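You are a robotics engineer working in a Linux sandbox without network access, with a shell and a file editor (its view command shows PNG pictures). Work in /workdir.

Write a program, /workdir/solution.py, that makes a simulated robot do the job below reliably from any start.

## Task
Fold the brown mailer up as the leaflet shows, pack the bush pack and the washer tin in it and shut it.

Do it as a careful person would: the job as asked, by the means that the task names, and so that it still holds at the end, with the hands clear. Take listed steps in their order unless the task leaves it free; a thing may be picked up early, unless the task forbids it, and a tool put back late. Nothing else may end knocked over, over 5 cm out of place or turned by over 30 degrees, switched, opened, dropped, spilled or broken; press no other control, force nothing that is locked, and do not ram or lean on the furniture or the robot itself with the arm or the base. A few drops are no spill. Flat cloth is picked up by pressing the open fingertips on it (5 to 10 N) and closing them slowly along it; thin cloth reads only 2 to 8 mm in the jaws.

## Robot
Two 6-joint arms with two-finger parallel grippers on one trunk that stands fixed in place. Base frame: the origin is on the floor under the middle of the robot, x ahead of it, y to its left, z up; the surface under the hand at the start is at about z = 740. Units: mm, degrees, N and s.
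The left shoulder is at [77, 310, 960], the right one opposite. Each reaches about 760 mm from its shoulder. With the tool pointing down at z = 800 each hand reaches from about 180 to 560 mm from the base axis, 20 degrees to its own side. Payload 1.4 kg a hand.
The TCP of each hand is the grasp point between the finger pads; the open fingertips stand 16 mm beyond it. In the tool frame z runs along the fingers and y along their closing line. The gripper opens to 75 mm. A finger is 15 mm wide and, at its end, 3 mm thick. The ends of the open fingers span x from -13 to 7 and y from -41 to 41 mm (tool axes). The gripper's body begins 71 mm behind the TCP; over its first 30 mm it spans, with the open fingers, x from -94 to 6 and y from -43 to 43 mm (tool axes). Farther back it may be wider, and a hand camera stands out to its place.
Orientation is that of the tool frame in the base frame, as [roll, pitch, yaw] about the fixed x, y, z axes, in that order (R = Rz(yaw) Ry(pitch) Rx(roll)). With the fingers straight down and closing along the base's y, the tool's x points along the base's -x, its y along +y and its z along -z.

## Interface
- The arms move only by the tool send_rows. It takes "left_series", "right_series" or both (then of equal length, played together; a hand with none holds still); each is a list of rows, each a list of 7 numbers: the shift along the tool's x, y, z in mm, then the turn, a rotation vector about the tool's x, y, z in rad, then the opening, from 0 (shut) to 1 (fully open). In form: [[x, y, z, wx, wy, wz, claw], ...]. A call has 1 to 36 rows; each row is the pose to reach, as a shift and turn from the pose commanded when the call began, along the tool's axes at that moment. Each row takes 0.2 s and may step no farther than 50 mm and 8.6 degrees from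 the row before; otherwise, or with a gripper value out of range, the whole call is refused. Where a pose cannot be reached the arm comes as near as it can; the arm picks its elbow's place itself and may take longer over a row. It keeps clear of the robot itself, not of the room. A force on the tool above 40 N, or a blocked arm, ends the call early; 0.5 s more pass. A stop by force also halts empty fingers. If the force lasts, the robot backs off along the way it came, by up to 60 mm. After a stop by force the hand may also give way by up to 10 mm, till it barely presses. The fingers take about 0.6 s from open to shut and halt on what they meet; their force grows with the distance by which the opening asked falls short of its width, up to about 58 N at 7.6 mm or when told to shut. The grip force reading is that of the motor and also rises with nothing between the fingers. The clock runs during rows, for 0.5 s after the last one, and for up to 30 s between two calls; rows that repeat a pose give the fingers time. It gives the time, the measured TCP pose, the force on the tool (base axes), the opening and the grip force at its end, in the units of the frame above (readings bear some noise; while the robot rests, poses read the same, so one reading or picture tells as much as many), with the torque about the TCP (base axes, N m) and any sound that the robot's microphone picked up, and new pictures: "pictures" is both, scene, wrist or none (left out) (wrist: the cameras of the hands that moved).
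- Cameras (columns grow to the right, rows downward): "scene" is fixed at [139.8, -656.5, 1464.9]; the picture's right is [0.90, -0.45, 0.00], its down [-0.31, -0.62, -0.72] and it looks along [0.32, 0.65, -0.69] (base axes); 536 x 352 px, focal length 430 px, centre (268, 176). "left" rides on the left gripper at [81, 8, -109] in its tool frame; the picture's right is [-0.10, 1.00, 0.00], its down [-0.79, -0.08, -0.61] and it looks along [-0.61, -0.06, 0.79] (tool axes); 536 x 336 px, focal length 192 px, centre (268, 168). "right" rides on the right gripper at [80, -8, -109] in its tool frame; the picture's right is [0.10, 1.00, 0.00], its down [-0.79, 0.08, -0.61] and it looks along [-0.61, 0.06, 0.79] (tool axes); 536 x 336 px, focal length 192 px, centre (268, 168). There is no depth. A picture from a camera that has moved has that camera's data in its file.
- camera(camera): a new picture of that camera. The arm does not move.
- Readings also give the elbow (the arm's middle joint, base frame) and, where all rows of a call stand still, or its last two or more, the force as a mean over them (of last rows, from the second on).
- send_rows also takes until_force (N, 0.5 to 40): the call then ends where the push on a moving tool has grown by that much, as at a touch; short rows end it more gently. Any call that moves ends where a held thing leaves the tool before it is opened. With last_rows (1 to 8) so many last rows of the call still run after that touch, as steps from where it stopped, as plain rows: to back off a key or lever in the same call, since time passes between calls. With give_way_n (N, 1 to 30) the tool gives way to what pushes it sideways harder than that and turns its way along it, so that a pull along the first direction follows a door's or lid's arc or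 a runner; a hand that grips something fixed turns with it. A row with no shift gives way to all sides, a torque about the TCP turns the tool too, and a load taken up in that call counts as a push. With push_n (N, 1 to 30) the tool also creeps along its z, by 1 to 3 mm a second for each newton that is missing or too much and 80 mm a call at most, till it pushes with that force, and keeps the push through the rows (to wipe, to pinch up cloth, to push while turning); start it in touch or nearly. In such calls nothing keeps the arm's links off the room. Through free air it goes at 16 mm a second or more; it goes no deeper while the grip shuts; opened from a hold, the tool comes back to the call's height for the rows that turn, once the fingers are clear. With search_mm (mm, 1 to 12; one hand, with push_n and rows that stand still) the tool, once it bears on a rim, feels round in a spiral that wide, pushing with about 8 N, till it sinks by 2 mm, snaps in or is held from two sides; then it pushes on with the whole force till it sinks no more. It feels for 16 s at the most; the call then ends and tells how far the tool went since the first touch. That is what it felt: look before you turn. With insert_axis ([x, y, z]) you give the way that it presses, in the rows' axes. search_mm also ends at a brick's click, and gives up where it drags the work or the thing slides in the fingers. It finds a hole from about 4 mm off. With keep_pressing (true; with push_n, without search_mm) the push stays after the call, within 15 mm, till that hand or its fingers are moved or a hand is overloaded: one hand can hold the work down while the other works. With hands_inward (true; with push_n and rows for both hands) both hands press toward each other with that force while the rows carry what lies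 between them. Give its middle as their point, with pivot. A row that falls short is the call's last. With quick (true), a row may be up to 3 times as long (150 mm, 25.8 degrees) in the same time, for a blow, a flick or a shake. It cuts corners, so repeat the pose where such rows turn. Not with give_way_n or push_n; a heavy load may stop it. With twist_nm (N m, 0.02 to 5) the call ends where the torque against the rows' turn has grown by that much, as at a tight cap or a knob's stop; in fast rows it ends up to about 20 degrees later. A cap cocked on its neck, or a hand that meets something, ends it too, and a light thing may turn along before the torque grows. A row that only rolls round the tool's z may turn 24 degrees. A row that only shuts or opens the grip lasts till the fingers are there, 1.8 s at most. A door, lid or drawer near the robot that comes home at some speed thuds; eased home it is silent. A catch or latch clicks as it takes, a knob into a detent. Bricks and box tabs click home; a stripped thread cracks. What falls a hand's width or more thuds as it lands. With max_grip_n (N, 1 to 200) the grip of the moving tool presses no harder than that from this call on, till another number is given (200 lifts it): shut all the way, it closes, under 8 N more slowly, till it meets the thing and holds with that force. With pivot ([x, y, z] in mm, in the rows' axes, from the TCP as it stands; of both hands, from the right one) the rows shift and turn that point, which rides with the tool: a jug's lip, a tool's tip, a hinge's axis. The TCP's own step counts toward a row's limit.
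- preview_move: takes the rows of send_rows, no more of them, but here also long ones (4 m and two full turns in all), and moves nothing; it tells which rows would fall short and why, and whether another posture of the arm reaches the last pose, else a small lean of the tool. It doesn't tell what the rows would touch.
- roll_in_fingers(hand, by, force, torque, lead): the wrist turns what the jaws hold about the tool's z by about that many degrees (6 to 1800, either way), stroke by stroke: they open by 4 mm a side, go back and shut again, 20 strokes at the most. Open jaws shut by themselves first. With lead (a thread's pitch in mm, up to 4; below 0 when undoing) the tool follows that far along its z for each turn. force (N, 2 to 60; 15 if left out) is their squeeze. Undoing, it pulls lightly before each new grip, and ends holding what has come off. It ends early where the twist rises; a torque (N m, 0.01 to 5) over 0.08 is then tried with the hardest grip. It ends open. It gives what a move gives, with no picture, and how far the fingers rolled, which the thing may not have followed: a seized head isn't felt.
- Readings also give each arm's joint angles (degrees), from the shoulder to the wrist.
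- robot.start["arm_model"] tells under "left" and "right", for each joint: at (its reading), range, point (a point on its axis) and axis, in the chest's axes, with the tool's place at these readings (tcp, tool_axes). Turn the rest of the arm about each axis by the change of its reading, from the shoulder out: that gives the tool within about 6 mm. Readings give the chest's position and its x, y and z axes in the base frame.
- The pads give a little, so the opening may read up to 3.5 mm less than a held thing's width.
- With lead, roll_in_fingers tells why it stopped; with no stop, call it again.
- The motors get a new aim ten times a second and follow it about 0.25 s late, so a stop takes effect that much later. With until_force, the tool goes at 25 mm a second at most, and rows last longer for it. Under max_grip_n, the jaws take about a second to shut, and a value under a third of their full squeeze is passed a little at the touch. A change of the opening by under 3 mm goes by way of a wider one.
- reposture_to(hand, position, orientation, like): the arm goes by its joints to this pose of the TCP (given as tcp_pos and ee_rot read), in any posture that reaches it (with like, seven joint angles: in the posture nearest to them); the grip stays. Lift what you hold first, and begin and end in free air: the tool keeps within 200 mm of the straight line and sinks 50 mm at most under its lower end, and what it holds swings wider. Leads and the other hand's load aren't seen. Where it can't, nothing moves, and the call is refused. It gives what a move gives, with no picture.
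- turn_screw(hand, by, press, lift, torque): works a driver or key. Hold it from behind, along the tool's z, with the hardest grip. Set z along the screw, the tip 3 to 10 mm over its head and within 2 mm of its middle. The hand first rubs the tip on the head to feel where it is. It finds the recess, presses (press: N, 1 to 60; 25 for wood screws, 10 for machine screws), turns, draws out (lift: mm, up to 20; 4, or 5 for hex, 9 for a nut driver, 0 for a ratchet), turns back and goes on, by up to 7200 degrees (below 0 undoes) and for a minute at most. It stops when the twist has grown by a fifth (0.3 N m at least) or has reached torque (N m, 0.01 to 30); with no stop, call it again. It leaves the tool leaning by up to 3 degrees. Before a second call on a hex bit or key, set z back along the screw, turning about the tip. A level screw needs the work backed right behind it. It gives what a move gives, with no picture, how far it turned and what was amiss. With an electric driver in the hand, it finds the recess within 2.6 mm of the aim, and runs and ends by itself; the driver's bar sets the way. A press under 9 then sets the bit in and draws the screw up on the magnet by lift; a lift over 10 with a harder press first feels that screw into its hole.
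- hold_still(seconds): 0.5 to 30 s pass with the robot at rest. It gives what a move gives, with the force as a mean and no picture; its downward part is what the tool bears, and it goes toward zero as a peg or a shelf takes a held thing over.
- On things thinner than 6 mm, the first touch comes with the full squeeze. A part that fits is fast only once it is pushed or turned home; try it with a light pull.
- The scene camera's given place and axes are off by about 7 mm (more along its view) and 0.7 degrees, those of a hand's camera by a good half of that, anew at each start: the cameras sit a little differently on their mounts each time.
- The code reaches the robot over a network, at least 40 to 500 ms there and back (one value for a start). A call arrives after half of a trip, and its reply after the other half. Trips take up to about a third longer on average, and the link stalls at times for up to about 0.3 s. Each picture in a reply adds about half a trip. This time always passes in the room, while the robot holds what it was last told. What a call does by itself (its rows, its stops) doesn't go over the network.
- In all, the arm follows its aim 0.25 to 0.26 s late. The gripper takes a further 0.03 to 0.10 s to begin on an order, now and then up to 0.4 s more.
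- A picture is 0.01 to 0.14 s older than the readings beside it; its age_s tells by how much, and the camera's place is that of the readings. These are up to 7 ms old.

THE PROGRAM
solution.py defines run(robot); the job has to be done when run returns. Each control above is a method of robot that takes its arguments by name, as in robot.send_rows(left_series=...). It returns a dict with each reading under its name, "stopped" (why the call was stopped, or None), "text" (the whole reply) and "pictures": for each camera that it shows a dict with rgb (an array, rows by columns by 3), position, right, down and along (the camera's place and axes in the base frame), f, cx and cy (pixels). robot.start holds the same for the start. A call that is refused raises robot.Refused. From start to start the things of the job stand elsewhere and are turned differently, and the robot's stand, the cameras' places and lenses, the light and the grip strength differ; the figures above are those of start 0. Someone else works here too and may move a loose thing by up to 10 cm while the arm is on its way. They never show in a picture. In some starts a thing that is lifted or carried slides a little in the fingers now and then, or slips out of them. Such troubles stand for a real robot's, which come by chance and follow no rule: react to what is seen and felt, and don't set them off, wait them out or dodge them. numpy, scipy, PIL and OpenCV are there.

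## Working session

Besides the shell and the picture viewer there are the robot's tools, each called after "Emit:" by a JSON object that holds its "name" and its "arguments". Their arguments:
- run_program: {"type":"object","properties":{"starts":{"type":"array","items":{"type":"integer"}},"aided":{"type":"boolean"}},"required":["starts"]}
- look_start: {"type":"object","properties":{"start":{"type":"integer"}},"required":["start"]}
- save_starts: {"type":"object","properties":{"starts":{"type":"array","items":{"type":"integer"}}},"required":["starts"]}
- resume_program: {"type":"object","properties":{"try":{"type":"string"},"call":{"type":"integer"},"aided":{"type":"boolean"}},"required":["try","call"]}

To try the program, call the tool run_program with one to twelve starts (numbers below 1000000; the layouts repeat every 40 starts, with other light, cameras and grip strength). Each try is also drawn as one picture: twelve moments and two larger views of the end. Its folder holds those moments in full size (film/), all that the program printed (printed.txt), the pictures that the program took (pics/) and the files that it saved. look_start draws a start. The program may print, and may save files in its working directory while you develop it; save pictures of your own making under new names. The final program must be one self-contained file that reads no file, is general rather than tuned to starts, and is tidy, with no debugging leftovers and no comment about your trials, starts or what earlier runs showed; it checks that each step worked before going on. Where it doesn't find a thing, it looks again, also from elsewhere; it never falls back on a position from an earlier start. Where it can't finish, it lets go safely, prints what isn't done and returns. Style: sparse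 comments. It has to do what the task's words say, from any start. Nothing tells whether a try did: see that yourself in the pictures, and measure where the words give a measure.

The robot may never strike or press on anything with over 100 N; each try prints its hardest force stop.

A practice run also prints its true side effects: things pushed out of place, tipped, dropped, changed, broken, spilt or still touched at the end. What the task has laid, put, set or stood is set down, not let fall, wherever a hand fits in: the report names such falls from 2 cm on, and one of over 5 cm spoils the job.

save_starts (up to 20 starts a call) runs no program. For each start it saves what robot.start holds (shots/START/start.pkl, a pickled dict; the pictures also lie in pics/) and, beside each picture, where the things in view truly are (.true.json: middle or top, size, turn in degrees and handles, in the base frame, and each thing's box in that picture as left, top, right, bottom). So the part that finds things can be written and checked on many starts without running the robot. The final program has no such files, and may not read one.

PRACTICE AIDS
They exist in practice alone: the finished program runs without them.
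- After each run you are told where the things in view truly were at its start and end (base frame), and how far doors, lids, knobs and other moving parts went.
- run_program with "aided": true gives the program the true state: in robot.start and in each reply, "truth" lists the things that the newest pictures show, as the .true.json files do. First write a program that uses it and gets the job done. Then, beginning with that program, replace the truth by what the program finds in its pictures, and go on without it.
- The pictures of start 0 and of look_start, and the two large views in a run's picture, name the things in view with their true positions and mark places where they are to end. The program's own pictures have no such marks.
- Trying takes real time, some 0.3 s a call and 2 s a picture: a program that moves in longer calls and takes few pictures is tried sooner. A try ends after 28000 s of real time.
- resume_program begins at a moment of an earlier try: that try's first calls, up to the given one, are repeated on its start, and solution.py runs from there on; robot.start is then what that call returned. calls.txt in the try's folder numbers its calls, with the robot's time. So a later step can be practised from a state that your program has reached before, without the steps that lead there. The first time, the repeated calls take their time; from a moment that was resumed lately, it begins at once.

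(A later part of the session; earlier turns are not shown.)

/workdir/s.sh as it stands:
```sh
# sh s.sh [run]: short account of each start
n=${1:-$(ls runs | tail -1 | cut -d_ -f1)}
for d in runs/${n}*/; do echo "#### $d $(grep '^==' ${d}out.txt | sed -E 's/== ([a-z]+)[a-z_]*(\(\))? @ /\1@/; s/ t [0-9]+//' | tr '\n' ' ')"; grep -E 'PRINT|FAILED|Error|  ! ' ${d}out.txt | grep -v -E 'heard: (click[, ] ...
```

Emit:
{"name": "run_program", "arguments": {"starts": [160,162,163,164,165,167,168,170,171,172,173,176], "aided": true}}

```text
start 160: the program ran to its end; ended at 889 s after 507 calls; force stops 0; side effects: none; picture: runs/068_start160/film.png
truly, at the start (base frame, mm): brown mailer middle [353.0, -37.0, 741.0], turned -116.0 degrees; bush pack middle [569.0, 317.0, 750.0], turned 159.0 degrees; brown mailer inside top [356.0, -39.0, 743.0], turned -116.0 degrees; washer tin middle [455.0, -371.0, 749.0], turned -141.0 degrees; sealing sleeve middle [373.0, 510.0, 749.0], turned -90.0 degrees; blanking slide middle [441.0, 615.0, 799.0], turned -90.0 degrees; brown mailer right outer wall middle [299.0, -145.0, 741.0], turned to -0.0 degrees (shut 90.0, open 0.0); test nipple middle [442.0, 530.0, 766.0], turned -90.0 degrees; sealing sleeve middle [369.0, 570.0, 749.0], turned -90.0 degrees; brown mailer right wall top middle [284.0, -178.0, 741.0], turned to 0.0 degrees (shut 90.0, open 0.0); brown mailer right back ear middle [381.0, -172.0, 741.0], turned to 0.0 degrees (shut 90.0, open 0.0); brown mailer right inner wall middle [268.0, -209.0, 741.0], turned to 0.0 degrees (shut 90.0, open 0.0); brown mailer right front ear middle [228.0, -97.0, 741.0], turned to -0.0 degrees (shut 90.0, open 0.0); sealing sleeve middle [373.0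, 630.0, 749.0], turned -90.0 degrees; blanking slide middle [489.0, 615.0, 799.0], turned -90.0 degrees; test nipple middle [490.0, 530.0, 766.0], turned -90.0 degrees
truly, at the end (base frame, mm): brown mailer right wall top middle [368.0, -78.0, 807.0], turned to 79.8 degrees (shut 90.0, open 0.0); brown mailer left wall top middle [362.0, 92.0, 807.0], turned to 79.9 degrees (shut 90.0, open 0.0); brown mailer right outer wall middle [368.0, -81.0, 774.0], turned to 89.7 degrees (shut 90.0, open 0.0); brown mailer right inner wall middle [368.0, -74.0, 776.0], turned to 99.4 degrees (shut 90.0, open 0.0); sealing sleeve middle [373.0, 510.0, 749.0], turned -90.0 degrees; brown mailer left outer wall middle [362.0, 96.0, 774.0], turned to 89.7 degrees (shut 90.0, open 0.0); brown mailer left inner wall middle [362.0, 89.0, 776.0], turned to 99.4 degrees (shut 90.0, open 0.0); test nipple middle [442.0, 530.0, 766.0], turned -90.0 degrees; sealing sleeve middle [369.0, 570.0, 749.0], turned -90.0 degrees; test nipple middle [490.0, 530.0, 766.0], turned -90.0 degrees; brown mailer lid middle [365.0, 7.0, 804.0], turned to 91.5 degrees (shut 90.0, open 0.0); nipple holder middle [490.0, 530.0, 750.0], turned -90.0 degrees; brown mailer front wall middle [310.0, 5.0, 774.0], turned to 89.1 degrees (shut 90.0, open 0.0); blanking slide middle [441.0, 615.0, 799.0], turned -90.0 degrees; test nipple middle [538.0, 530.0, 766.0], turned -90.0 degrees; blanking slide middle [489.0, 615.0, 799.0], turned -90.0 degrees
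truly, parts that move: brown mailer right outer wall turns from 90 (shut) to 0 (open) degrees: -0 at the start, -0 to 90.4 on the way, 89.7 at the end; brown mailer right wall top turns from 90 (shut) to 0 (open) degrees: 0 at the start, 0 to 96.3 on the way, 79.8 at the end; brown mailer right back ear turns from 90 (shut) to 0 (open) degrees: 0 at the start, -27.2 to 153 on the way, 89.5 at the end; brown mailer right inner wall turns from 90 (shut) to 0 (open) degrees: 0 at the start, 0 to 112.3 on the way, 99.4 at the end; brown mailer right front ear turns from 90 (shut) to 0 (open) degrees: -0 at the start, -15 to 155.2 on the way, 89.5 at the end; brown mailer back wall turns from 90 (shut) to 0 (open) degrees: -0 at the start, -0 to 147.5 on the way, 91 at the end; brown mailer front wall turns from 90 (shut) to 0 (open) degrees: 0 at the start, 0 to 143.6 on the way, 89.1 at the end; brown mailer right lid wing turns from 90 (shut) to 0 (open) degrees: 0 at the start, 0 to 155.1 on the way, 91.5 at the end

start 162: the program ran to its end; ended at 1159 s after 554 calls; force stops 1, the hardest at 40 N; side effects: none; picture: runs/068_start162/film.png
truly, at the start (base frame, mm): brown mailer middle [366.0, 70.0, 741.0], turned -85.0 degrees; bush pack middle [457.0, 306.0, 750.0], turned 161.0 degrees; brown mailer inside top [370.0, 70.0, 743.0], turned -85.0 degrees; washer tin middle [386.0, -215.0, 749.0], turned -164.0 degrees; brown mailer left wall top middle [352.0, 226.0, 741.0], turned to 0.0 degrees (shut 90.0, open 0.0); brown mailer left inner wall middle [349.0, 261.0, 741.0], turned to 0.0 degrees (shut 90.0, open 0.0); brown mailer left outer wall middle [356.0, 191.0, 741.0], turned to -0.0 degrees (shut 90.0, open 0.0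); brown mailer right front ear middle [291.0, -46.0, 741.0], turned to -0.0 degrees (shut 90.0, open 0.0); brown mailer right wall top middle [380.0, -86.0, 741.0], turned to 0.0 degrees (shut 90.0, open 0.0); brown mailer right outer wall middle [377.0, -51.0, 741.0], turned to -0.0 degrees (shut 90.0, open 0.0); brown mailer right inner wall middle [383.0, -121.0, 741.0], turned to 0.0 degrees (shut 90.0, open 0.0); brown mailer left front ear middle [272.0, 171.0, 741.0], turned to -0.0 degrees (shut 90.0, open 0.0); brown mailer left back ear middle [441.0, 186.0, 741.0], turned to 0.0 degrees (shut 90.0, open 0.0); brown mailer right back ear middle [460.0, -31.0, 741.0], turned to 0.0 degrees (shut 90.0, open 0.0); brown mailer front wall middle [280.0, 62.0, 741.0], turned to 0.0 degrees (shut 90.0, open 0.0); brown mailer back wall middle [452.0, 77.0, 741.0], turned to -0.0 degrees (shut 90.0, open 0.0)
truly, at the end (base frame, mm): brown mailer right wall top middle [367.0, -96.0, 807.0], turned to 79.9 degrees (shut 90.0, open 0.0); brown mailer left wall top middle [380.0, 74.0, 807.0], turned to 79.7 degrees (shut 90.0, open 0.0); brown mailer right outer wall middle [367.0, -99.0, 774.0], turned to 89.7 degrees (shut 90.0, open 0.0); brown mailer left outer wall middle [380.0, 77.0, 774.0], turned to 89.7 degrees (shut 90.0, open 0.0); brown mailer right inner wall middle [367.0, -92.0, 776.0], turned to 99.4 degrees (shut 90.0, open 0.0); brown mailer left inner wall middle [380.0, 70.0, 776.0], turned to 99.6 degrees (shut 90.0, open 0.0); sealing sleeve middle [323.0, 560.0, 749.0], turned -90.0 degrees; brown mailer lid middle [374.0, -11.0, 804.0], turned to 91.5 degrees (shut 90.0, open 0.0); test nipple middle [392.0, 580.0, 766.0], turned -90.0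 degrees; brown mailer front wall middle [319.0, -7.0, 774.0], turned to 89.1 degrees (shut 90.0, open 0.0); test nipple middle [440.0, 580.0, 766.0], turned -90.0 degrees; nipple holder middle [440.0, 580.0, 750.0], turned -90.0 degrees; test nipple middle [488.0, 580.0, 766.0], turned -90.0 degrees; sealing sleeve middle [319.0, 620.0, 749.0], turned -90.0 degrees; blanking slide middle [391.0, 665.0, 799.0], turned -90.0 degrees; blanking slide middle [439.0, 665.0, 799.0], turned -90.0 degrees
truly, parts that move: brown mailer left wall top turns from 90 (shut) to 0 (open) degrees: 0 at the start, -0.7 to 98.3 on the way, 79.7 at the end; brown mailer left inner wall turns from 90 (shut) to 0 (open) degrees: 0 at the start, 0 to 111.2 on the way, 99.6 at the end; brown mailer left outer wall turns from 90 (shut) to 0 (open) degrees: -0 at the start, -0.5 to 90.4 on the way, 89.7 at the end; brown mailer right front ear turns from 90 (shut) to 0 (open) degrees: -0 at the start, -23.3 to 161.9 on the way, 89.5 at the end; brown mailer right wall top turns from 90 (shut) to 0 (open) degrees: 0 at the start, 0 to 98.4 on the way, 79.9 at the end; brown mailer right outer wall turns from 90 (shut) to 0 (open) degrees: -0 at the start, -0 to 90.4 on the way, 89.7 at the end; brown mailer right inner wall turns from 90 (shut) to 0 (open) degrees: 0 at the start, 0 to 109.8 on the way, 99.4 at the end; brown mailer left front ear turns from 90 (shut) to 0 (open) degrees: -0 at the start, -23.3 to 161.4 on the way, 89.5 at the end

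start 163: the program ran to its end; ended at 1036 s after 519 calls; force stops 0; side effects: none; picture: runs/068_start163/film.png
truly, at the start (base frame, mm): brown mailer middle [445.0, -16.0, 741.0], turned -63.0 degrees; bush pack middle [500.0, 292.0, 750.0], turned 149.0 degrees; brown mailer inside top [448.0, -14.0, 743.0], turned -63.0 degrees; washer tin middle [390.0, -335.0, 749.0], turned -16.0 degrees; sealing sleeve middle [419.0, 470.0, 749.0], turned -90.0 degrees; sealing sleeve middle [423.0, 410.0, 749.0], turned -90.0 degrees; sealing sleeve middle [423.0, 530.0, 749.0], turned -90.0 degrees; blanking slide middle [491.0, 515.0, 799.0], turned -90.0 degrees; test nipple middle [492.0, 430.0, 766.0], turned -90.0 degrees; blanking slide middle [539.0, 515.0, 799.0], turned -90.0 degrees; test nipple middle [540.0, 430.0, 766.0], turned -90.0 degrees; nipple holder middle [540.0, 430.0, 750.0], turned -90.0 degrees; slide holder middle [540.0, 515.0, 755.0], turned -90.0 degrees; blanking slide middle [587.0, 515.0, 799.0], turned -90.0 degrees; test nipple middle [588.0, 430.0, 766.0], turned -90.0 degrees; brown mailer left inner wall middle [356.0, 155.0, 741.0], turned to 0.0 degrees (shut 90.0, open 0.0)
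truly, at the end (base frame, mm): sealing sleeve middle [423.0, 410.0, 749.0], turned -90.0 degrees; brown mailer right wall top middle [348.0, -87.0, 807.0], turned to 79.9 degrees (shut 90.0, open 0.0); brown mailer left wall top middle [354.0, 83.0, 807.0], turned to 79.7 degrees (shut 90.0, open 0.0); sealing sleeve middle [419.0, 470.0, 749.0], turned -90.0 degrees; brown mailer right outer wall middle [348.0, -91.0, 774.0], turned to 89.6 degrees (shut 90.0, open 0.0); test nipple middle [492.0, 430.0, 766.0], turned -90.0 degrees; brown mailer right inner wall middle [348.0, -83.0, 776.0], turned to 99.3 degrees (shut 90.0, open 0.0); brown mailer left outer wall middle [354.0, 86.0, 774.0], turned to 89.6 degrees (shut 90.0, open 0.0); brown mailer left inner wall middle [354.0, 79.0, 776.0], turned to 99.5 degrees (shut 90.0, open 0.0); blanking slide middle [491.0, 515.0, 799.0], turned -90.0 degrees; test nipple middle [540.0, 430.0, 766.0], turned -90.0 degrees; sealing sleeve middle [423.0, 530.0, 749.0], turned -90.0 degrees; nipple holder middle [540.0, 430.0, 750.0], turned -90.0 degrees; blanking slide middle [539.0, 515.0, 799.0], turned -90.0 degrees; brown mailer lid middle [354.0, -2.0, 804.0], turned to 93.9 degrees (shut 90.0, open 0.0); test nipple middle [588.0, 430.0, 766.0], turned -90.0 degrees
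truly, parts that move: brown mailer left inner wall turns from 90 (shut) to 0 (open) degrees: 0 at the start, 0 to 114.6 on the way, 99.5 at the end; brown mailer right front ear turns from 90 (shut) to 0 (open) degrees: -0 at the start, -28.2 to 161.4 on the way, 89.5 at the end; brown mailer right inner wall turns from 90 (shut) to 0 (open) degrees: 0 at the start, -0.1 to 108.3 on the way, 99.3 at the end; brown mailer right wall top turns from 90 (shut) to 0 (open) degrees: 0 at the start, 0 to 98.8 on the way, 79.9 at the end; brown mailer left wall top turns from 90 (shut) to 0 (open) degrees: 0 at the start, -0.7 to 98.5 on the way, 79.7 at the end; brown mailer left outer wall turns from 90 (shut) to 0 (open) degrees: -0 at the start, -0.3 to 90.4 on the way, 89.6 at the end; brown mailer left back ear turns from 90 (shut) to 0 (open) degrees: 0 at the start, -33 to 154.5 on the way, 89.5 at the end; brown mailer front wall turns from 90 (shut) to 0 (open) degrees: 0 at the start, 0 to 148.7 on the way, 89.1 at the end

start 164: the program ran to its end; ended at 1124 s after 562 calls; force stops 1, the hardest at 40 N; side effects: none; picture: runs/068_start164/film.png
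truly, at the start (base frame, mm): brown mailer middle [393.0, 182.0, 741.0], turned -166.0 degrees; bush pack middle [536.0, 402.0, 750.0], turned 158.0 degrees; brown mailer inside top [394.0, 178.0, 743.0], turned -166.0 degrees; washer tin middle [515.0, -189.0, 749.0], turned -135.0 degrees; sealing sleeve middle [319.0, 620.0, 749.0], turned -90.0 degrees; sealing sleeve middle [323.0, 560.0, 749.0], turned -90.0 degrees; blanking slide middle [391.0, 665.0, 799.0], turned -90.0 degrees; sealing sleeve middle [323.0, 680.0, 749.0], turned -90.0 degrees; test nipple middle [392.0, 580.0, 766.0], turned -90.0 degrees; blanking slide middle [439.0, 665.0, 799.0], turned -90.0 degrees; test nipple middle [440.0, 580.0, 766.0], turned -90.0 degrees; nipple holder middle [440.0, 580.0, 750.0], turned -90.0 degrees; slide holder middle [440.0, 665.0, 755.0], turned -90.0 degrees; blanking slide middle [487.0, 665.0, 799.0], turned -90.0 degrees; test nipple middle [488.0, 580.0, 766.0], turned -90.0 degrees; clamp bar middle [280.0, 910.0, 746.0], turned -90.0 degrees
truly, at the end (base frame, mm): brown mailer left wall top middle [361.0, 73.0, 807.0], turned to 79.6 degrees (shut 90.0, open 0.0); brown mailer right wall top middle [348.0, -96.0, 807.0], turned to 79.7 degrees (shut 90.0, open 0.0); brown mailer left outer wall middle [361.0, 77.0, 774.0], turned to 89.6 degrees (shut 90.0, open 0.0); brown mailer right outer wall middle [348.0, -100.0, 774.0], turned to 89.6 degrees (shut 90.0, open 0.0); brown mailer left inner wall middle [361.0, 70.0, 776.0], turned to 99.6 degrees (shut 90.0, open 0.0); brown mailer right inner wall middle [348.0, -93.0, 776.0], turned to 99.6 degrees (shut 90.0, open 0.0); brown mailer lid middle [358.0, -12.0, 804.0], turned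 to 94.2 degrees (shut 90.0, open 0.0); brown mailer front wall middle [300.0, -7.0, 774.0], turned to 89.1 degrees (shut 90.0, open 0.0); brown mailer tuck flap middle [305.0, -8.0, 773.0], turned to 85.1 degrees (shut 90.0, open 0.0); test nipple middle [440.0, 580.0, 766.0], turned -90.0 degrees; nipple holder middle [440.0, 580.0, 750.0], turned -90.0 degrees; test nipple middle [488.0, 580.0, 766.0], turned -90.0 degrees; blanking slide middle [487.0, 665.0, 799.0], turned -90.0 degrees; slide holder middle [440.0, 665.0, 755.0], turned -90.0 degrees
truly, parts that move: brown mailer front wall turns from 90 (shut) to 0 (open) degrees: 0 at the start, -0.1 to 145.3 on the way, 89.1 at the end; brown mailer right front ear turns from 90 (shut) to 0 (open) degrees: -0 at the start, -20.1 to 161.5 on the way, 89.5 at the end; brown mailer left front ear turns from 90 (shut) to 0 (open) degrees: -0 at the start, -20.1 to 160.8 on the way, 89.5 at the end; brown mailer right outer wall turns from 90 (shut) to 0 (open) degrees: -0 at the start, -0 to 90.4 on the way, 89.6 at the end; brown mailer right wall top turns from 90 (shut) to 0 (open) degrees: 0 at the start, 0 to 99.1 on the way, 79.7 at the end; brown mailer left outer wall turns from 90 (shut) to 0 (open) degrees: -0 at the start, -0.3 to 90.4 on the way, 89.6 at the end; brown mailer right inner wall turns from 90 (shut) to 0 (open) degrees: 0 at the start, 0 to 110.7 on the way, 99.6 at the end; brown mailer back wall turns from 90 (shut) to 0 (open) degrees: -0 at the start, -0 to 149.3 on the way, 88.3 at the end

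start 165: the program ran to its end; ended at 998 s after 554 calls; force stops 2, the hardest at 40 N; side effects: none; picture: runs/068_start165/film.png
truly, at the start (base frame, mm): brown mailer middle [330.0, -11.0, 741.0], turned -64.0 degrees; bush pack middle [325.0, 300.0, 750.0], turned 105.0 degrees; brown mailer inside top [334.0, -9.0, 743.0], turned -64.0 degrees; washer tin middle [344.0, -364.0, 749.0], turned 86.0 degrees; brown mailer right wall top middle [398.0, -152.0, 741.0], turned to 0.0 degrees (shut 90.0, open 0.0); brown mailer left outer wall middle [278.0, 98.0, 741.0], turned to -0.0 degrees (shut 90.0, open 0.0); brown mailer right outer wall middle [383.0, -120.0, 741.0], turned to -0.0 degrees (shut 90.0, open 0.0); brown mailer left back ear middle [360.0, 124.0, 741.0], turned to 0.0 degrees (shut 90.0, open 0.0); brown mailer left wall top middle [262.0, 131.0, 741.0], turned to 0.0 degrees (shut 90.0, open 0.0); brown mailer right inner wall middle [413.0, -184.0, 741.0], turned to 0.0 degrees (shut 90.0, open 0.0); brown mailer right front ear middle [301.0, -145.0, 741.0], turned to -0.0 degrees (shut 90.0, open 0.0); brown mailer left inner wall middle [247.0, 163.0, 741.0], turned to 0.0 degrees (shut 90.0, open 0.0); brown mailer right back ear middle [454.0, -72.0, 741.0], turned to 0.0 degrees (shut 90.0, open 0.0); brown mailer left front ear middle [206.0, 51.0, 741.0], turned to -0.0 degrees (shut 90.0, open 0.0); brown mailer left lid wing middle [441.0, 155.0, 741.0], turned to 0.0 degrees (shut 90.0, open 0.0); brown mailer back wall middle [408.0, 27.0, 741.0], turned to -0.0 degrees (shut 90.0, open 0.0)
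truly, at the end (base frame, mm): test nipple middle [342.0, 480.0, 766.0], turned -90.0 degrees; brown mailer left wall top middle [368.0, 88.0, 807.0], turned to 79.9 degrees (shut 90.0, open 0.0); test nipple middle [390.0, 480.0, 766.0], turned -90.0 degrees; brown mailer right wall top middle [364.0, -82.0, 807.0], turned to 79.8 degrees (shut 90.0, open 0.0); nipple holder middle [390.0, 480.0, 750.0], turned -90.0 degrees; test nipple middle [438.0, 480.0, 766.0], turned -90.0 degrees; brown mailer left outer wall middle [368.0, 91.0, 774.0], turned to 89.6 degrees (shut 90.0, open 0.0); brown mailer right outer wall middle [364.0, -86.0, 774.0], turned to 89.6 degrees (shut 90.0, open 0.0); brown mailer left inner wall middle [368.0, 84.0, 776.0], turned to 99.4 degrees (shut 90.0, open 0.0); brown mailer right inner wall middle [364.0, -79.0, 776.0], turned to 99.4 degrees (shut 90.0, open 0.0); blanking slide middle [437.0, 565.0, 799.0], turned -90.0 degrees; slide holder middle [390.0, 565.0, 755.0], turned -90.0 degrees; brown mailer lid middle [373.0, 3.0, 804.0], turned to 97.4 degrees (shut 90.0, open 0.0); brown mailer front wall middle [311.0, 4.0, 774.0], turned to 89.1 degrees (shut 90.0, open 0.0); brown mailer tuck flap middle [318.0, 4.0, 773.0], turned to 81.6 degrees (shut 90.0, open 0.0); brown mailer back wall middle [423.0, 1.0, 774.0], turned to 85.1 degrees (shut 90.0, open 0.0)
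truly, parts that move: brown mailer right wall top turns from 90 (shut) to 0 (open) degrees: 0 at the start, -0.1 to 99 on the way, 79.8 at the end; brown mailer left outer wall turns from 90 (shut) to 0 (open) degrees: -0 at the start, -0.3 to 90.5 on the way, 89.6 at the end; brown mailer right outer wall turns from 90 (shut) to 0 (open) degrees: -0 at the start, -0 to 90.4 on the way, 89.6 at the end; brown mailer left back ear turns from 90 (shut) to 0 (open) degrees: 0 at the start, -35.6 to 158.6 on the way, 89.5 at the end; brown mailer left wall top turns from 90 (shut) to 0 (open) degrees: 0 at the start, -0.6 to 99 on the way, 79.9 at the end; brown mailer right inner wall turns from 90 (shut) to 0 (open) degrees: 0 at the start, 0 to 115.6 on the way, 99.4 at the end; brown mailer right front ear turns from 90 (shut) to 0 (open) degrees: -0 at the start, -25 to 161.1 on the way, 89.5 at the end; brown mailer left inner wall turns from 90 (shut) to 0 (open) degrees: 0 at the start, 0 to 114.6 on the way, 99.4 at the end

start 167: the program ran to its end; ended at 1063 s after 545 calls; force stops 0; side effects: none; picture: runs/068_start167/film.png
truly, at the start (base frame, mm): brown mailer middle [438.0, -77.0, 741.0], turned -79.0 degrees; bush pack middle [518.0, 252.0, 750.0], turned -142.0 degrees; brown mailer inside top [442.0, -76.0, 743.0], turned -79.0 degrees; washer tin middle [665.0, -247.0, 749.0], turned -48.0 degrees; sealing sleeve middle [423.0, 460.0, 749.0], turned -90.0 degrees; sealing sleeve middle [419.0, 520.0, 749.0], turned -90.0 degrees; blanking slide middle [491.0, 565.0, 799.0], turned -90.0 degrees; test nipple middle [492.0, 480.0, 766.0], turned -90.0 degrees; sealing sleeve middle [423.0, 580.0, 749.0], turned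 -90.0 degrees; blanking slide middle [539.0, 565.0, 799.0], turned -90.0 degrees; test nipple middle [540.0, 480.0, 766.0], turned -90.0 degrees; nipple holder middle [540.0, 480.0, 750.0], turned -90.0 degrees; slide holder middle [540.0, 565.0, 755.0], turned -90.0 degrees; brown mailer right inner wall middle [475.0, -265.0, 741.0], turned to 0.0 degrees (shut 90.0, open 0.0); blanking slide middle [587.0, 565.0, 799.0], turned -90.0 degrees; test nipple middle [588.0, 480.0, 766.0], turned -90.0 degrees
truly, at the end (base frame, mm): brown mailer left wall top middle [358.0, 84.0, 807.0], turned to 80.0 degrees (shut 90.0, open 0.0); brown mailer right wall top middle [358.0, -86.0, 807.0], turned to 79.8 degrees (shut 90.0, open 0.0); sealing sleeve middle [423.0, 460.0, 749.0], turned -90.0 degrees; brown mailer left outer wall middle [358.0, 87.0, 774.0], turned to 89.6 degrees (shut 90.0, open 0.0); brown mailer right outer wall middle [358.0, -90.0, 774.0], turned to 89.6 degrees (shut 90.0, open 0.0); brown mailer left inner wall middle [358.0, 80.0, 776.0], turned to 99.3 degrees (shut 90.0, open 0.0); brown mailer right inner wall middle [358.0, -83.0, 776.0], turned to 99.5 degrees (shut 90.0, open 0.0); test nipple middle [492.0, 480.0, 766.0], turned -90.0 degrees; sealing sleeve middle [419.0, 520.0, 749.0], turned -90.0 degrees; test nipple middle [540.0, 480.0, 766.0], turned -90.0 degrees; brown mailer lid middle [362.0, -1.0, 804.0], turned to 95.1 degrees (shut 90.0, open 0.0); blanking slide middle [491.0, 565.0, 799.0], turned -90.0 degrees; nipple holder middle [540.0, 480.0, 750.0], turned -90.0 degrees; brown mailer front wall middle [303.0, -1.0, 774.0], turned to 89.1 degrees (shut 90.0, open 0.0); brown mailer tuck flap middle [308.0, -1.0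, 773.0], turned to 84.1 degrees (shut 90.0, open 0.0); sealing sleeve middle [423.0, 580.0, 749.0], turned -90.0 degrees
truly, parts that move: brown mailer right inner wall turns from 90 (shut) to 0 (open) degrees: 0 at the start, -0.1 to 113.8 on the way, 99.5 at the end; brown mailer right front ear turns from 90 (shut) to 0 (open) degrees: -0 at the start, -25.5 to 161.6 on the way, 89.5 at the end; brown mailer right wall top turns from 90 (shut) to 0 (open) degrees: 0 at the start, 0 to 98.6 on the way, 79.8 at the end; brown mailer right outer wall turns from 90 (shut) to 0 (open) degrees: -0 at the start, -0 to 90.4 on the way, 89.6 at the end; brown mailer front wall turns from 90 (shut) to 0 (open) degrees: 0 at the start, 0 to 147.3 on the way, 89.1 at the end; brown mailer right back ear turns from 90 (shut) to 0 (open) degrees: 0 at the start, -27.9 to 154.3 on the way, 89.5 at the end; brown mailer left inner wall turns from 90 (shut) to 0 (open) degrees: 0 at the start, 0 to 115.6 on the way, 99.3 at the end; brown mailer left wall top turns from 90 (shut) to 0 (open) degrees: 0 at the start, -0.6 to 98.8 on the way, 80 at the end

start 168: the program ran to its end; ended at 1089 s after 532 calls; force stops 0; side effects: none; picture: runs/068_start168/film.png
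truly, at the start (base frame, mm): brown mailer middle [503.0, 37.0, 741.0], turned -155.0 degrees; bush pack middle [499.0, 349.0, 750.0], turned -74.0 degrees; brown mailer inside top [505.0, 34.0, 743.0], turned -155.0 degrees; washer tin middle [348.0, -228.0, 749.0], turned 165.0 degrees; brown mailer right inner wall middle [329.0, -43.0, 741.0], turned to 0.0 degrees (shut 90.0, open 0.0); brown mailer right wall top middle [361.0, -29.0, 741.0], turned to 0.0 degrees (shut 90.0, open 0.0); brown mailer right outer wall middle [393.0, -13.0, 741.0], turned to -0.0 degrees (shut 90.0, open 0.0); sealing sleeve middle [423.0, 560.0, 749.0], turned -90.0 degrees; brown mailer right back ear middle [440.0, -86.0, 741.0], turned to 0.0 degrees (shut 90.0, open 0.0); sealing sleeve middle [419.0, 620.0, 749.0], turned -90.0 degrees; brown mailer right front ear middle [368.0, 69.0, 741.0], turned to -0.0 degrees (shut 90.0, open 0.0); sealing sleeve middle [423.0, 680.0, 749.0], turned -90.0 degrees; blanking slide middle [491.0, 665.0, 799.0], turned -90.0 degrees; test nipple middle [492.0, 580.0, 766.0], turned -90.0 degrees; brown mailer right lid wing middle [483.0, -161.0, 741.0], turned to 0.0 degrees (shut 90.0, open 0.0); brown mailer back wall middle [539.0, -41.0, 741.0], turned to -0.0 degrees (shut 90.0, open 0.0)
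truly, at the end (base frame, mm): brown mailer left wall top middle [342.0, 103.0, 807.0], turned to 80.0 degrees (shut 90.0, open 0.0); brown mailer right wall top middle [350.0, -67.0, 807.0], turned to 79.7 degrees (shut 90.0, open 0.0); brown mailer left outer wall middle [342.0, 107.0, 774.0], turned to 89.6 degrees (shut 90.0, open 0.0); brown mailer left inner wall middle [342.0, 100.0, 776.0], turned to 99.2 degrees (shut 90.0, open 0.0); brown mailer right outer wall middle [350.0, -70.0, 774.0], turned to 89.7 degrees (shut 90.0, open 0.0); brown mailer right inner wall middle [350.0, -63.0, 776.0], turned to 99.5 degrees (shut 90.0, open 0.0); brown mailer lid middle [347.0, 18.0, 804.0], turned to 92.2 degrees (shut 90.0, open 0.0); sealing sleeve middle [423.0, 560.0, 749.0], turned -90.0 degrees; brown mailer front wall middle [292.0, 16.0, 774.0], turned to 89.1 degrees (shut 90.0, open 0.0); brown mailer tuck flap middle [295.0, 16.0, 773.0], turned to 87.3 degrees (shut 90.0, open 0.0); test nipple middle [492.0, 580.0, 766.0], turned -90.0 degrees; sealing sleeve middle [419.0, 620.0, 749.0], turned -90.0 degrees; test nipple middle [540.0, 580.0, 766.0], turned -90.0 degrees; nipple holder middle [540.0, 580.0, 750.0], turned -90.0 degrees; blanking slide middle [491.0, 665.0, 799.0], turned -90.0 degrees; test nipple middle [588.0, 580.0, 766.0], turned -90.0 degrees
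truly, parts that move: brown mailer right inner wall turns from 90 (shut) to 0 (open) degrees: 0 at the start, 0 to 111.8 on the way, 99.5 at the end; brown mailer right wall top turns from 90 (shut) to 0 (open) degrees: 0 at the start, 0 to 99.1 on the way, 79.7 at the end; brown mailer right outer wall turns from 90 (shut) to 0 (open) degrees: -0 at the start, -0 to 90.4 on the way, 89.7 at the end; brown mailer right back ear turns from 90 (shut) to 0 (open) degrees: 0 at the start, -31.6 to 150.4 on the way, 89.5 at the end; brown mailer right front ear turns from 90 (shut) to 0 (open) degrees: -0 at the start, -25.7 to 161.9 on the way, 89.5 at the end; brown mailer right lid wing turns from 90 (shut) to 0 (open) degrees: 0 at the start, 0 to 160.4 on the way, 94.5 at the end; brown mailer back wall turns from 90 (shut) to 0 (open) degrees: -0 at the start, -0 to 149.1 on the way, 90.3 at the end; brown mailer front wall turns from 90 (shut) to 0 (open) degrees: 0 at the start, -0.1 to 147.4 on the way, 89.1 at the end

start 170: the program ran to its end; ended at 1019 s after 606 calls; force stops 0; side effects: none; picture: runs/068_start170/film.png
truly, at the start (base frame, mm): brown mailer middle [490.0, -133.0, 741.0], turned 135.0 degrees; bush pack middle [318.0, 158.0, 750.0], turned 127.0 degrees; brown mailer inside top [487.0, -135.0, 743.0], turned 135.0 degrees; washer tin middle [517.0, -446.0, 749.0], turned -19.0 degrees; brown mailer right inner wall middle [353.0, 3.0, 741.0], turned to 0.0 degrees (shut 90.0, open 0.0); brown mailer right wall top middle [378.0, -22.0, 741.0], turned to 0.0 degrees (shut 90.0, open 0.0); brown mailer right outer wall middle [404.0, -47.0, 741.0], turned to -0.0 degrees (shut 90.0, open 0.0); brown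 mailer right back ear middle [352.0, -117.0, 741.0], turned to 0.0 degrees (shut 90.0, open 0.0); brown mailer right front ear middle [472.0, 4.0, 741.0], turned to -0.0 degrees (shut 90.0, open 0.0); brown mailer right lid wing middle [297.0, -183.0, 741.0], turned to 0.0 degrees (shut 90.0, open 0.0); brown mailer tuck flap middle [312.0, -312.0, 741.0], turned to -0.0 degrees (shut 90.0, open 0.0); brown mailer back wall middle [429.0, -194.0, 741.0], turned to -0.0 degrees (shut 90.0, open 0.0); brown mailer front wall middle [550.0, -71.0, 741.0], turned to 0.0 degrees (shut 90.0, open 0.0); brown mailer left lid wing middle [441.0, -325.0, 741.0], turned to 0.0 degrees (shut 90.0, open 0.0); brown mailer lid middle [369.0, -254.0, 741.0], turned to -0.0 degrees (shut 90.0, open 0.0); sealing sleeve middle [373.0, 410.0, 749.0], turned -90.0 degrees
truly, at the end (base frame, mm): sealing sleeve middle [373.0, 410.0, 749.0], turned -90.0 degrees; test nipple middle [442.0, 430.0, 766.0], turned -90.0 degrees; brown mailer right wall top middle [356.0, -79.0, 807.0], turned to 80.1 degrees (shut 90.0, open 0.0); sealing sleeve middle [369.0, 470.0, 749.0], turned -90.0 degrees; brown mailer left wall top middle [361.0, 92.0, 807.0], turned to 79.8 degrees (shut 90.0, open 0.0); test nipple middle [490.0, 430.0, 766.0], turned -90.0 degrees; blanking slide middle [441.0, 515.0, 799.0], turned -90.0 degrees; brown mailer right outer wall middle [356.0, -82.0, 774.0], turned to 89.6 degrees (shut 90.0, open 0.0); brown mailer right inner wall middle [356.0, -75.0, 776.0], turned to 99.2 degrees (shut 90.0, open 0.0); brown mailer right lid wing middle [364.0, -71.0, 780.0], turned to 89.1 degrees (shut 90.0, open 0.0); nipple holder middle [490.0, 430.0, 750.0], turned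 -90.0 degrees; brown mailer left outer wall middle [361.0, 95.0, 774.0], turned to 89.6 degrees (shut 90.0, open 0.0); brown mailer left inner wall middle [361.0, 88.0, 776.0], turned to 99.4 degrees (shut 90.0, open 0.0); blanking slide middle [489.0, 515.0, 799.0], turned -90.0 degrees; sealing sleeve middle [373.0, 530.0, 749.0], turned -90.0 degrees; test nipple middle [538.0, 430.0, 766.0], turned -90.0 degrees
truly, parts that move: brown mailer right inner wall turns from 90 (shut) to 0 (open) degrees: 0 at the start, 0 to 111.9 on the way, 99.2 at the end; brown mailer right wall top turns from 90 (shut) to 0 (open) degrees: 0 at the start, 0 to 99 on the way, 80.1 at the end; brown mailer right outer wall turns from 90 (shut) to 0 (open) degrees: -0 at the start, -0 to 90.4 on the way, 89.6 at the end; brown mailer right back ear turns from 90 (shut) to 0 (open) degrees: 0 at the start, -35.3 to 152.1 on the way, 89.5 at the end; brown mailer right front ear turns from 90 (shut) to 0 (open) degrees: -0 at the start, -27.8 to 161.5 on the way, 89.5 at the end; brown mailer right lid wing turns from 90 (shut) to 0 (open) degrees: 0 at the start, 0 to 148.4 on the way, 89.1 at the end; brown mailer tuck flap turns from 90 (shut) to 0 (open) degrees: -0 at the start, -0 to 120.7 on the way, 81.6 at the end; brown mailer back wall turns from 90 (shut) to 0 (open) degrees: -0 at the start, -0 to 149.9 on the way, 85.1 at the end

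start 171: the program ran to its end; ended at 957 s after 540 calls; force stops 0; side effects: none; picture: runs/068_start171/film.png
truly, at the start (base frame, mm): brown mailer middle [429.0, 74.0, 741.0], turned -138.0 degrees; bush pack middle [359.0, 296.0, 750.0], turned -64.0 degrees; brown mailer inside top [431.0, 71.0, 743.0], turned -138.0 degrees; washer tin middle [521.0, -303.0, 749.0], turned -68.0 degrees; brown mailer front wall middle [371.0, 139.0, 741.0], turned to 0.0 degrees (shut 90.0, open 0.0); brown mailer right front ear middle [291.0, 65.0, 741.0], turned to -0.0 degrees (shut 90.0, open 0.0); brown mailer left front ear middle [453.0, 210.0, 741.0], turned to -0.0 degrees (shut 90.0, open 0.0); brown mailer right outer wall middle [338.0, -6.0, 741.0], turned to -0.0 degrees (shut 90.0, open 0.0); brown mailer right wall top middle [312.0, -30.0, 741.0], turned to 0.0 degrees (shut 90.0, open 0.0); brown mailer right inner wall middle [285.0, -54.0, 741.0], turned to 0.0 degrees (shut 90.0, open 0.0); brown mailer left outer wall middle [519.0, 155.0, 741.0], turned to -0.0 degrees (shut 90.0, open 0.0); brown mailer left wall top middle [546.0, 179.0, 741.0], turned to 0.0 degrees (shut 90.0, open 0.0); brown mailer back wall middle [486.0, 10.0, 741.0], turned to -0.0 degrees (shut 90.0, open 0.0); brown mailer right back ear middle [404.0, -62.0, 741.0], turned to 0.0 degrees (shut 90.0, open 0.0); brown mailer left inner wall middle [572.0, 202.0, 741.0], turned to 0.0 degrees (shut 90.0, open 0.0); brown mailer left back ear middle [566.0, 83.0, 741.0], turned to 0.0 degrees (shut 90.0, open 0.0)
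truly, at the end (base frame, mm): brown mailer right wall top middle [346.0, -84.0, 807.0], turned to 79.7 degrees (shut 90.0, open 0.0); brown mailer left wall top middle [354.0, 87.0, 807.0], turned to 82.4 degrees (shut 90.0, open 0.0); brown mailer right outer wall middle [346.0, -87.0, 774.0], turned to 89.6 degrees (shut 90.0, open 0.0); brown mailer left outer wall middle [354.0, 90.0, 774.0], turned to 89.6 degrees (shut 90.0, open 0.0); brown mailer right inner wall middle [346.0, -80.0, 776.0], turned to 99.6 degrees (shut 90.0, open 0.0); brown mailer left inner wall middle [354.0, 83.0, 775.0], turned to 96.9 degrees (shut 90.0, open 0.0); sealing sleeve middle [423.0, 510.0, 749.0], turned -90.0 degrees; test nipple middle [492.0, 530.0, 766.0], turned -90.0 degrees; brown mailer lid middle [359.0, 1.0, 804.0], turned to 98.6 degrees (shut 90.0, open 0.0); sealing sleeve middle [419.0, 570.0, 749.0], turned -90.0 degrees; brown mailer front wall middle [296.0, 4.0, 774.0], turned to 89.1 degrees (shut 90.0, open 0.0); brown mailer tuck flap middle [303.0, 4.0, 773.0], turned to 80.2 degrees (shut 90.0, open 0.0); brown mailer back wall middle [407.0, -1.0, 774.0], turned to 83.8 degrees (shut 90.0, open 0.0); test nipple middle [540.0, 530.0, 766.0], turned -90.0 degrees; nipple holder middle [540.0, 530.0, 750.0], turned -90.0 degrees; blanking slide middle [491.0, 615.0, 799.0], turned -90.0 degrees
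truly, parts that move: brown mailer front wall turns from 90 (shut) to 0 (open) degrees: 0 at the start, 0 to 138.1 on the way, 89.1 at the end; brown mailer right front ear turns from 90 (shut) to 0 (open) degrees: -0 at the start, -4.6 to 151.9 on the way, 89.5 at the end; brown mailer left front ear turns from 90 (shut) to 0 (open) degrees: -0 at the start, -4.6 to 156.9 on the way, 89.5 at the end; brown mailer right outer wall turns from 90 (shut) to 0 (open) degrees: -0 at the start, -0 to 90.4 on the way, 89.6 at the end; brown mailer right wall top turns from 90 (shut) to 0 (open) degrees: 0 at the start, 0 to 98.6 on the way, 79.7 at the end; brown mailer right inner wall turns from 90 (shut) to 0 (open) degrees: 0 at the start, 0 to 115.1 on the way, 99.6 at the end; brown mailer left outer wall turns from 90 (shut) to 0 (open) degrees: -0 at the start, -0.4 to 90.4 on the way, 89.6 at the end; brown mailer left wall top turns from 90 (shut) to 0 (open) degrees: 0 at the start, -0.6 to 98.7 on the way, 82.4 at the end

start 172: the program ran to its end; ended at 1001 s after 517 calls; force stops 0; side effects: none; picture: runs/068_start172/film.png
truly, at the start (base frame, mm): brown mailer middle [484.0, -98.0, 741.0], turned -114.0 degrees; bush pack middle [589.0, 304.0, 750.0], turned 168.0 degrees; brown mailer inside top [487.0, -99.0, 743.0], turned -114.0 degrees; washer tin middle [511.0, -383.0, 749.0], turned 114.0 degrees; blanking slide middle [491.0, 515.0, 799.0], turned -90.0 degrees; sealing sleeve middle [419.0, 470.0, 749.0], turned -90.0 degrees; sealing sleeve middle [423.0, 530.0, 749.0], turned -90.0 degrees; sealing sleeve middle [423.0, 410.0, 749.0], turned -90.0 degrees; test nipple middle [492.0, 430.0, 766.0], turned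 -90.0 degrees; blanking slide middle [539.0, 515.0, 799.0], turned -90.0 degrees; test nipple middle [540.0, 430.0, 766.0], turned -90.0 degrees; slide holder middle [540.0, 515.0, 755.0], turned -90.0 degrees; nipple holder middle [540.0, 430.0, 750.0], turned -90.0 degrees; blanking slide middle [587.0, 515.0, 799.0], turned -90.0 degrees; test nipple middle [588.0, 430.0, 766.0], turned -90.0 degrees; clamp bar middle [380.0, 760.0, 746.0], turned -90.0 degrees
truly, at the end (base frame, mm): sealing sleeve middle [423.0, 410.0, 749.0], turned -90.0 degrees; brown mailer left wall top middle [373.0, 94.0, 807.0], turned to 79.8 degrees (shut 90.0, open 0.0); brown mailer right wall top middle [377.0, -77.0, 807.0], turned to 79.9 degrees (shut 90.0, open 0.0); sealing sleeve middle [419.0, 470.0, 749.0], turned -90.0 degrees; test nipple middle [492.0, 430.0, 766.0], turned -90.0 degrees; brown mailer left outer wall middle [373.0, 97.0, 774.0], turned to 89.6 degrees (shut 90.0, open 0.0); brown mailer right outer wall middle [378.0, -80.0, 774.0], turned to 89.6 degrees (shut 90.0, open 0.0); brown mailer left inner wall middle [373.0, 90.0, 776.0], turned to 99.4 degrees (shut 90.0, open 0.0); brown mailer right inner wall middle [377.0, -73.0, 776.0], turned to 99.4 degrees (shut 90.0, open 0.0); blanking slide middle [491.0, 515.0, 799.0], turned -90.0 degrees; test nipple middle [540.0, 430.0, 766.0], turned -90.0 degrees; sealing sleeve middle [423.0, 530.0, 749.0], turned -90.0 degrees; nipple holder middle [540.0, 430.0, 750.0], turned -90.0 degrees; blanking slide middle [539.0, 515.0, 799.0], turned -90.0 degrees; test nipple middle [588.0, 430.0, 766.0], turned -90.0 degrees; brown mailer lid middle [378.0, 9.0, 804.0], turned to 93.2 degrees (shut 90.0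, open 0.0)
truly, parts that move: brown mailer right inner wall turns from 90 (shut) to 0 (open) degrees: 0 at the start, 0 to 111.8 on the way, 99.4 at the end; brown mailer right wall top turns from 90 (shut) to 0 (open) degrees: 0 at the start, 0 to 99.1 on the way, 79.9 at the end; brown mailer right outer wall turns from 90 (shut) to 0 (open) degrees: -0 at the start, -0 to 90.4 on the way, 89.6 at the end; brown mailer right front ear turns from 90 (shut) to 0 (open) degrees: -0 at the start, -27 to 161.9 on the way, 89.5 at the end; brown mailer right back ear turns from 90 (shut) to 0 (open) degrees: 0 at the start, -31.3 to 151.9 on the way, 89.5 at the end; brown mailer front wall turns from 90 (shut) to 0 (open) degrees: 0 at the start, 0 to 147.8 on the way, 89.1 at the end; brown mailer left front ear turns from 90 (shut) to 0 (open) degrees: -0 at the start, -27 to 161.5 on the way, 89.5 at the end; brown mailer back wall turns from 90 (shut) to 0 (open) degrees: -0 at the start, -0 to 149 on the way, 89.4 at the end

start 173: the program ran to its end; ended at 1020 s after 508 calls; force stops 0; side effects: none; picture: runs/068_start173/film.png
truly, at the start (base frame, mm): brown mailer middle [413.0, 30.0, 741.0], turned -120.0 degrees; bush pack middle [579.0, 247.0, 750.0], turned -175.0 degrees; brown mailer inside top [417.0, 28.0, 743.0], turned -120.0 degrees; washer tin middle [516.0, -239.0, 749.0], turned 93.0 degrees; sealing sleeve middle [419.0, 570.0, 749.0], turned -90.0 degrees; sealing sleeve middle [423.0, 510.0, 749.0], turned -90.0 degrees; sealing sleeve middle [423.0, 630.0, 749.0], turned -90.0 degrees; blanking slide middle [491.0, 615.0, 799.0], turned -90.0 degrees; test nipple middle [492.0, 530.0, 766.0],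 turned -90.0 degrees; blanking slide middle [539.0, 615.0, 799.0], turned -90.0 degrees; test nipple middle [540.0, 530.0, 766.0], turned -90.0 degrees; nipple holder middle [540.0, 530.0, 750.0], turned -90.0 degrees; slide holder middle [540.0, 615.0, 755.0], turned -90.0 degrees; blanking slide middle [587.0, 615.0, 799.0], turned -90.0 degrees; test nipple middle [588.0, 530.0, 766.0], turned -90.0 degrees; clamp bar middle [380.0, 860.0, 746.0], turned -90.0 degrees
truly, at the end (base frame, mm): brown mailer left wall top middle [343.0, 88.0, 807.0], turned to 79.5 degrees (shut 90.0, open 0.0); brown mailer right wall top middle [339.0, -83.0, 807.0], turned to 80.5 degrees (shut 90.0, open 0.0); brown mailer left outer wall middle [343.0, 91.0, 774.0], turned to 89.6 degrees (shut 90.0, open 0.0); brown mailer right outer wall middle [339.0, -86.0, 774.0], turned to 89.6 degrees (shut 90.0, open 0.0); brown mailer left inner wall middle [343.0, 84.0, 776.0], turned to 99.7 degrees (shut 90.0, open 0.0); brown mailer right inner wall middle [339.0, -79.0, 776.0], turned to 98.8 degrees (shut 90.0, open 0.0); sealing sleeve middle [423.0, 510.0, 749.0], turned -90.0 degrees; brown mailer lid middle [348.0, 2.0, 804.0], turned to 97.2 degrees (shut 90.0, open 0.0); test nipple middle [492.0, 530.0, 766.0], turned -90.0 degrees; sealing sleeve middle [419.0, 570.0, 749.0], turned -90.0 degrees; brown mailer front wall middle [287.0, 4.0, 774.0], turned to 89.1 degrees (shut 90.0, open 0.0); brown mailer tuck flap middle [293.0, 4.0, 773.0], turned to 81.7 degrees (shut 90.0, open 0.0); brown mailer back wall middle [398.0, 1.0, 774.0], turned to 85.3 degrees (shut 90.0, open 0.0); test nipple middle [540.0, 530.0, 766.0], turned -90.0 degrees; nipple holder middle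 [540.0, 530.0, 750.0], turned -90.0 degrees; blanking slide middle [491.0, 615.0, 799.0], turned -90.0 degrees
truly, parts that move: brown mailer left front ear turns from 90 (shut) to 0 (open) degrees: -0 at the start, -0 to 155.5 on the way, 89.5 at the end; brown mailer left inner wall turns from 90 (shut) to 0 (open) degrees: 0 at the start, 0 to 111.3 on the way, 99.7 at the end; brown mailer left wall top turns from 90 (shut) to 0 (open) degrees: 0 at the start, -0.6 to 94.5 on the way, 79.5 at the end; brown mailer left outer wall turns from 90 (shut) to 0 (open) degrees: -0 at the start, -0.9 to 90.4 on the way, 89.6 at the end; brown mailer front wall turns from 90 (shut) to 0 (open) degrees: 0 at the start, 0 to 126.3 on the way, 89.1 at the end; brown mailer left back ear turns from 90 (shut) to 0 (open) degrees: 0 at the start, -27.7 to 154.4 on the way, 89.5 at the end; brown mailer right inner wall turns from 90 (shut) to 0 (open) degrees: 0 at the start, 0 to 120.9 on the way, 98.8 at the end; brown mailer right wall top turns from 90 (shut) to 0 (open) degrees: 0 at the start, 0 to 90.4 on the way, 80.5 at the end

start 176: the program ran to its end; ended at 1061 s after 605 calls; force stops 0; side effects: none; picture: runs/068_start176/film.png
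truly, at the start (base frame, mm): brown mailer middle [350.0, -84.0, 741.0], turned -17.0 degrees; bush pack middle [433.0, 222.0, 750.0], turned -28.0 degrees; brown mailer inside top [352.0, -80.0, 743.0], turned -17.0 degrees; washer tin middle [454.0, -382.0, 749.0], turned -115.0 degrees; brown mailer left back ear middle [271.0, 29.0, 741.0], turned to 0.0 degrees (shut 90.0, open 0.0); brown mailer left lid wing middle [304.0, 110.0, 741.0], turned to 0.0 degrees (shut 90.0, open 0.0); brown mailer left outer wall middle [235.0, -49.0, 741.0], turned to -0.0 degrees (shut 90.0, open 0.0); brown mailer left wall top middle [201.0, -38.0, 741.0], turned to -0.0 degrees (shut 90.0, open 0.0); brown mailer back wall middle [376.0, -1.0, 741.0], turned to -0.0 degrees (shut 90.0, open 0.0); brown mailer left inner wall middle [167.0, -28.0, 741.0], turned to -0.0 degrees (shut 90.0, open 0.0); brown mailer lid middle [401.0, 80.0, 741.0], turned to -0.0 degrees (shut 90.0, open 0.0); brown mailer front wall middle [325.0, -166.0, 741.0], turned to 0.0 degrees (shut 90.0, open 0.0); brown mailer tuck flap middle [425.0, 158.0, 741.0], turned to -0.0 degrees (shut 90.0, open 0.0); brown mailer right front ear middle [430.0, -197.0, 741.0], turned to -0.0 degrees (shut 90.0, open 0.0); brown mailer left front ear middle [222.0, -133.0, 741.0], turned to -0.0 degrees (shut 90.0, open 0.0); brown mailer right lid wing middle [497.0, 50.0, 741.0], turned to 0.0 degrees (shut 90.0, open 0.0)
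truly, at the end (base frame, mm): sealing sleeve middle [323.0, 410.0, 749.0], turned -90.0 degrees; test nipple middle [392.0, 430.0, 766.0], turned -90.0 degrees; test nipple middle [440.0, 430.0, 766.0], turned -90.0 degrees; sealing sleeve middle [319.0, 470.0, 749.0], turned -90.0 degrees; blanking slide middle [391.0, 515.0, 799.0], turned -90.0 degrees; brown mailer right wall top middle [371.0, -79.0, 807.0], turned to 80.0 degrees (shut 90.0, open 0.0); nipple holder middle [440.0, 430.0, 750.0], turned -90.0 degrees; brown mailer left wall top middle [369.0, 91.0, 807.0], turned to 81.7 degrees (shut 90.0, open 0.0); test nipple middle [488.0, 430.0, 766.0], turned -90.0 degrees; blanking slide middle [439.0, 515.0, 799.0], turned -90.0 degrees; brown mailer right outer wall middle [371.0, -83.0, 774.0], turned to 89.6 degrees (shut 90.0, open 0.0); brown mailer right inner wall middle [371.0, -76.0, 776.0], turned to 99.3 degrees (shut 90.0, open 0.0); brown mailer left outer wall middle [369.0, 94.0, 774.0], turned to 89.6 degrees (shut 90.0, open 0.0); brown mailer left inner wall middle [369.0, 87.0, 776.0], turned to 97.6 degrees (shut 90.0, open 0.0); blanking slide middle [487.0, 515.0, 799.0], turned -90.0 degrees; slide holder middle [440.0, 515.0, 755.0], turned -90.0 degrees
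truly, parts that move: brown mailer left back ear turns from 90 (shut) to 0 (open) degrees: 0 at the start, -29.7 to 154.5 on the way, 89.5 at the end; brown mailer left lid wing turns from 90 (shut) to 0 (open) degrees: 0 at the start, 0 to 158.1 on the way, 93.3 at the end; brown mailer left outer wall turns from 90 (shut) to 0 (open) degrees: -0 at the start, -0.5 to 90.4 on the way, 89.6 at the end; brown mailer left wall top turns from 90 (shut) to 0 (open) degrees: -0 at the start, -0.7 to 98.6 on the way, 81.7 at the end; brown mailer back wall turns from 90 (shut) to 0 (open) degrees: -0 at the start, -0 to 148.7 on the way, 90.1 at the end; brown mailer left inner wall turns from 90 (shut) to 0 (open) degrees: -0 at the start, -0 to 120.6 on the way, 97.6 at the end; brown mailer lid turns from 90 (shut) to 0 (open) degrees: -0 at the start, -2.3 to 92.5 on the way, 92.4 at the end; brown mailer front wall turns from 90 (shut) to 0 (open) degrees: 0 at the start, 0 to 142.7 on the way, 89.1 at the end
```

```bash
cd /workdir; sh s.sh
```

```text
#### runs/068_start160/ get@0 raise@164 turn@261 lock@331 pack@371 prepare@426 shut@472 end@507 
#### runs/068_start162/ get@0 raise@164 turn@291 lock@351 pack@409 prepare@464 shut@520 end@554 
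  ! 381 stopped in row 4 (right hand): the force on the tool passed its limit at 40 N (the readings are from after the stop); the commande
PRINT While trying to roll the left wall in: stopped in row 4 (right hand): the force on the tool passed its limit at 40 N (the readings are from afte
#### runs/068_start163/ get@0 raise@177 turn@274 lock@334 pack@374 prepare@429 shut@475 end@519 
#### runs/068_start164/ get@0 raise@192 turn@289 lock@349 pack@417 prepare@472 shut@518 end@562 
  ! 361 stopped in row 4 (left hand): the force on the tool passed its limit at 40 N (the readings are from after the stop); the commanded
PRINT While trying to roll the right wall in: stopped in row 4 (left hand): the force on the tool passed its limit at 40 N (the readings are from afte
#### runs/068_start165/ get@0 raise@164 turn@286 lock@346 pack@386 prepare@464 shut@510 end@554 
  ! 215 stopped in row 1 (right hand): the force on the tool passed its limit at 40 N (the readings are from after the stop); the commande
PRINT While trying to lift the front wall: stopped in row 1 (right hand): the force on the tool passed its limit at 40 N (the readings are from after 
  ! 216 stopped in row 2 (right hand): the force on the tool passed its limit at 40 N (the readings are from after the stop); the commande
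#### runs/068_start167/ get@0 raise@164 turn@246 lock@306 pack@348 prepare@453 shut@499 end@545 
PRINT While trying to pack the washer tin: the washer tin is not in the jaws
#### runs/068_start168/ get@0 raise@205 turn@287 lock@347 pack@387 prepare@442 shut@488 end@532 
#### runs/068_start170/ get@0 raise@206 turn@288 lock@348 pack@388 prepare@516 shut@562 end@606 
#### runs/068_start171/ get@0 raise@177 turn@274 lock@334 pack@384 prepare@439 shut@495 end@540 
#### runs/068_start172/ get@0 raise@177 turn@274 lock@334 pack@374 prepare@437 shut@483 end@517 
#### runs/068_start173/ get@0 raise@152 turn@249 lock@309 pack@362 prepare@417 shut@463 end@508 
#### runs/068_start176/ get@0 raise@204 turn@342 lock@402 pack@452 prepare@515 shut@561 end@605 
```

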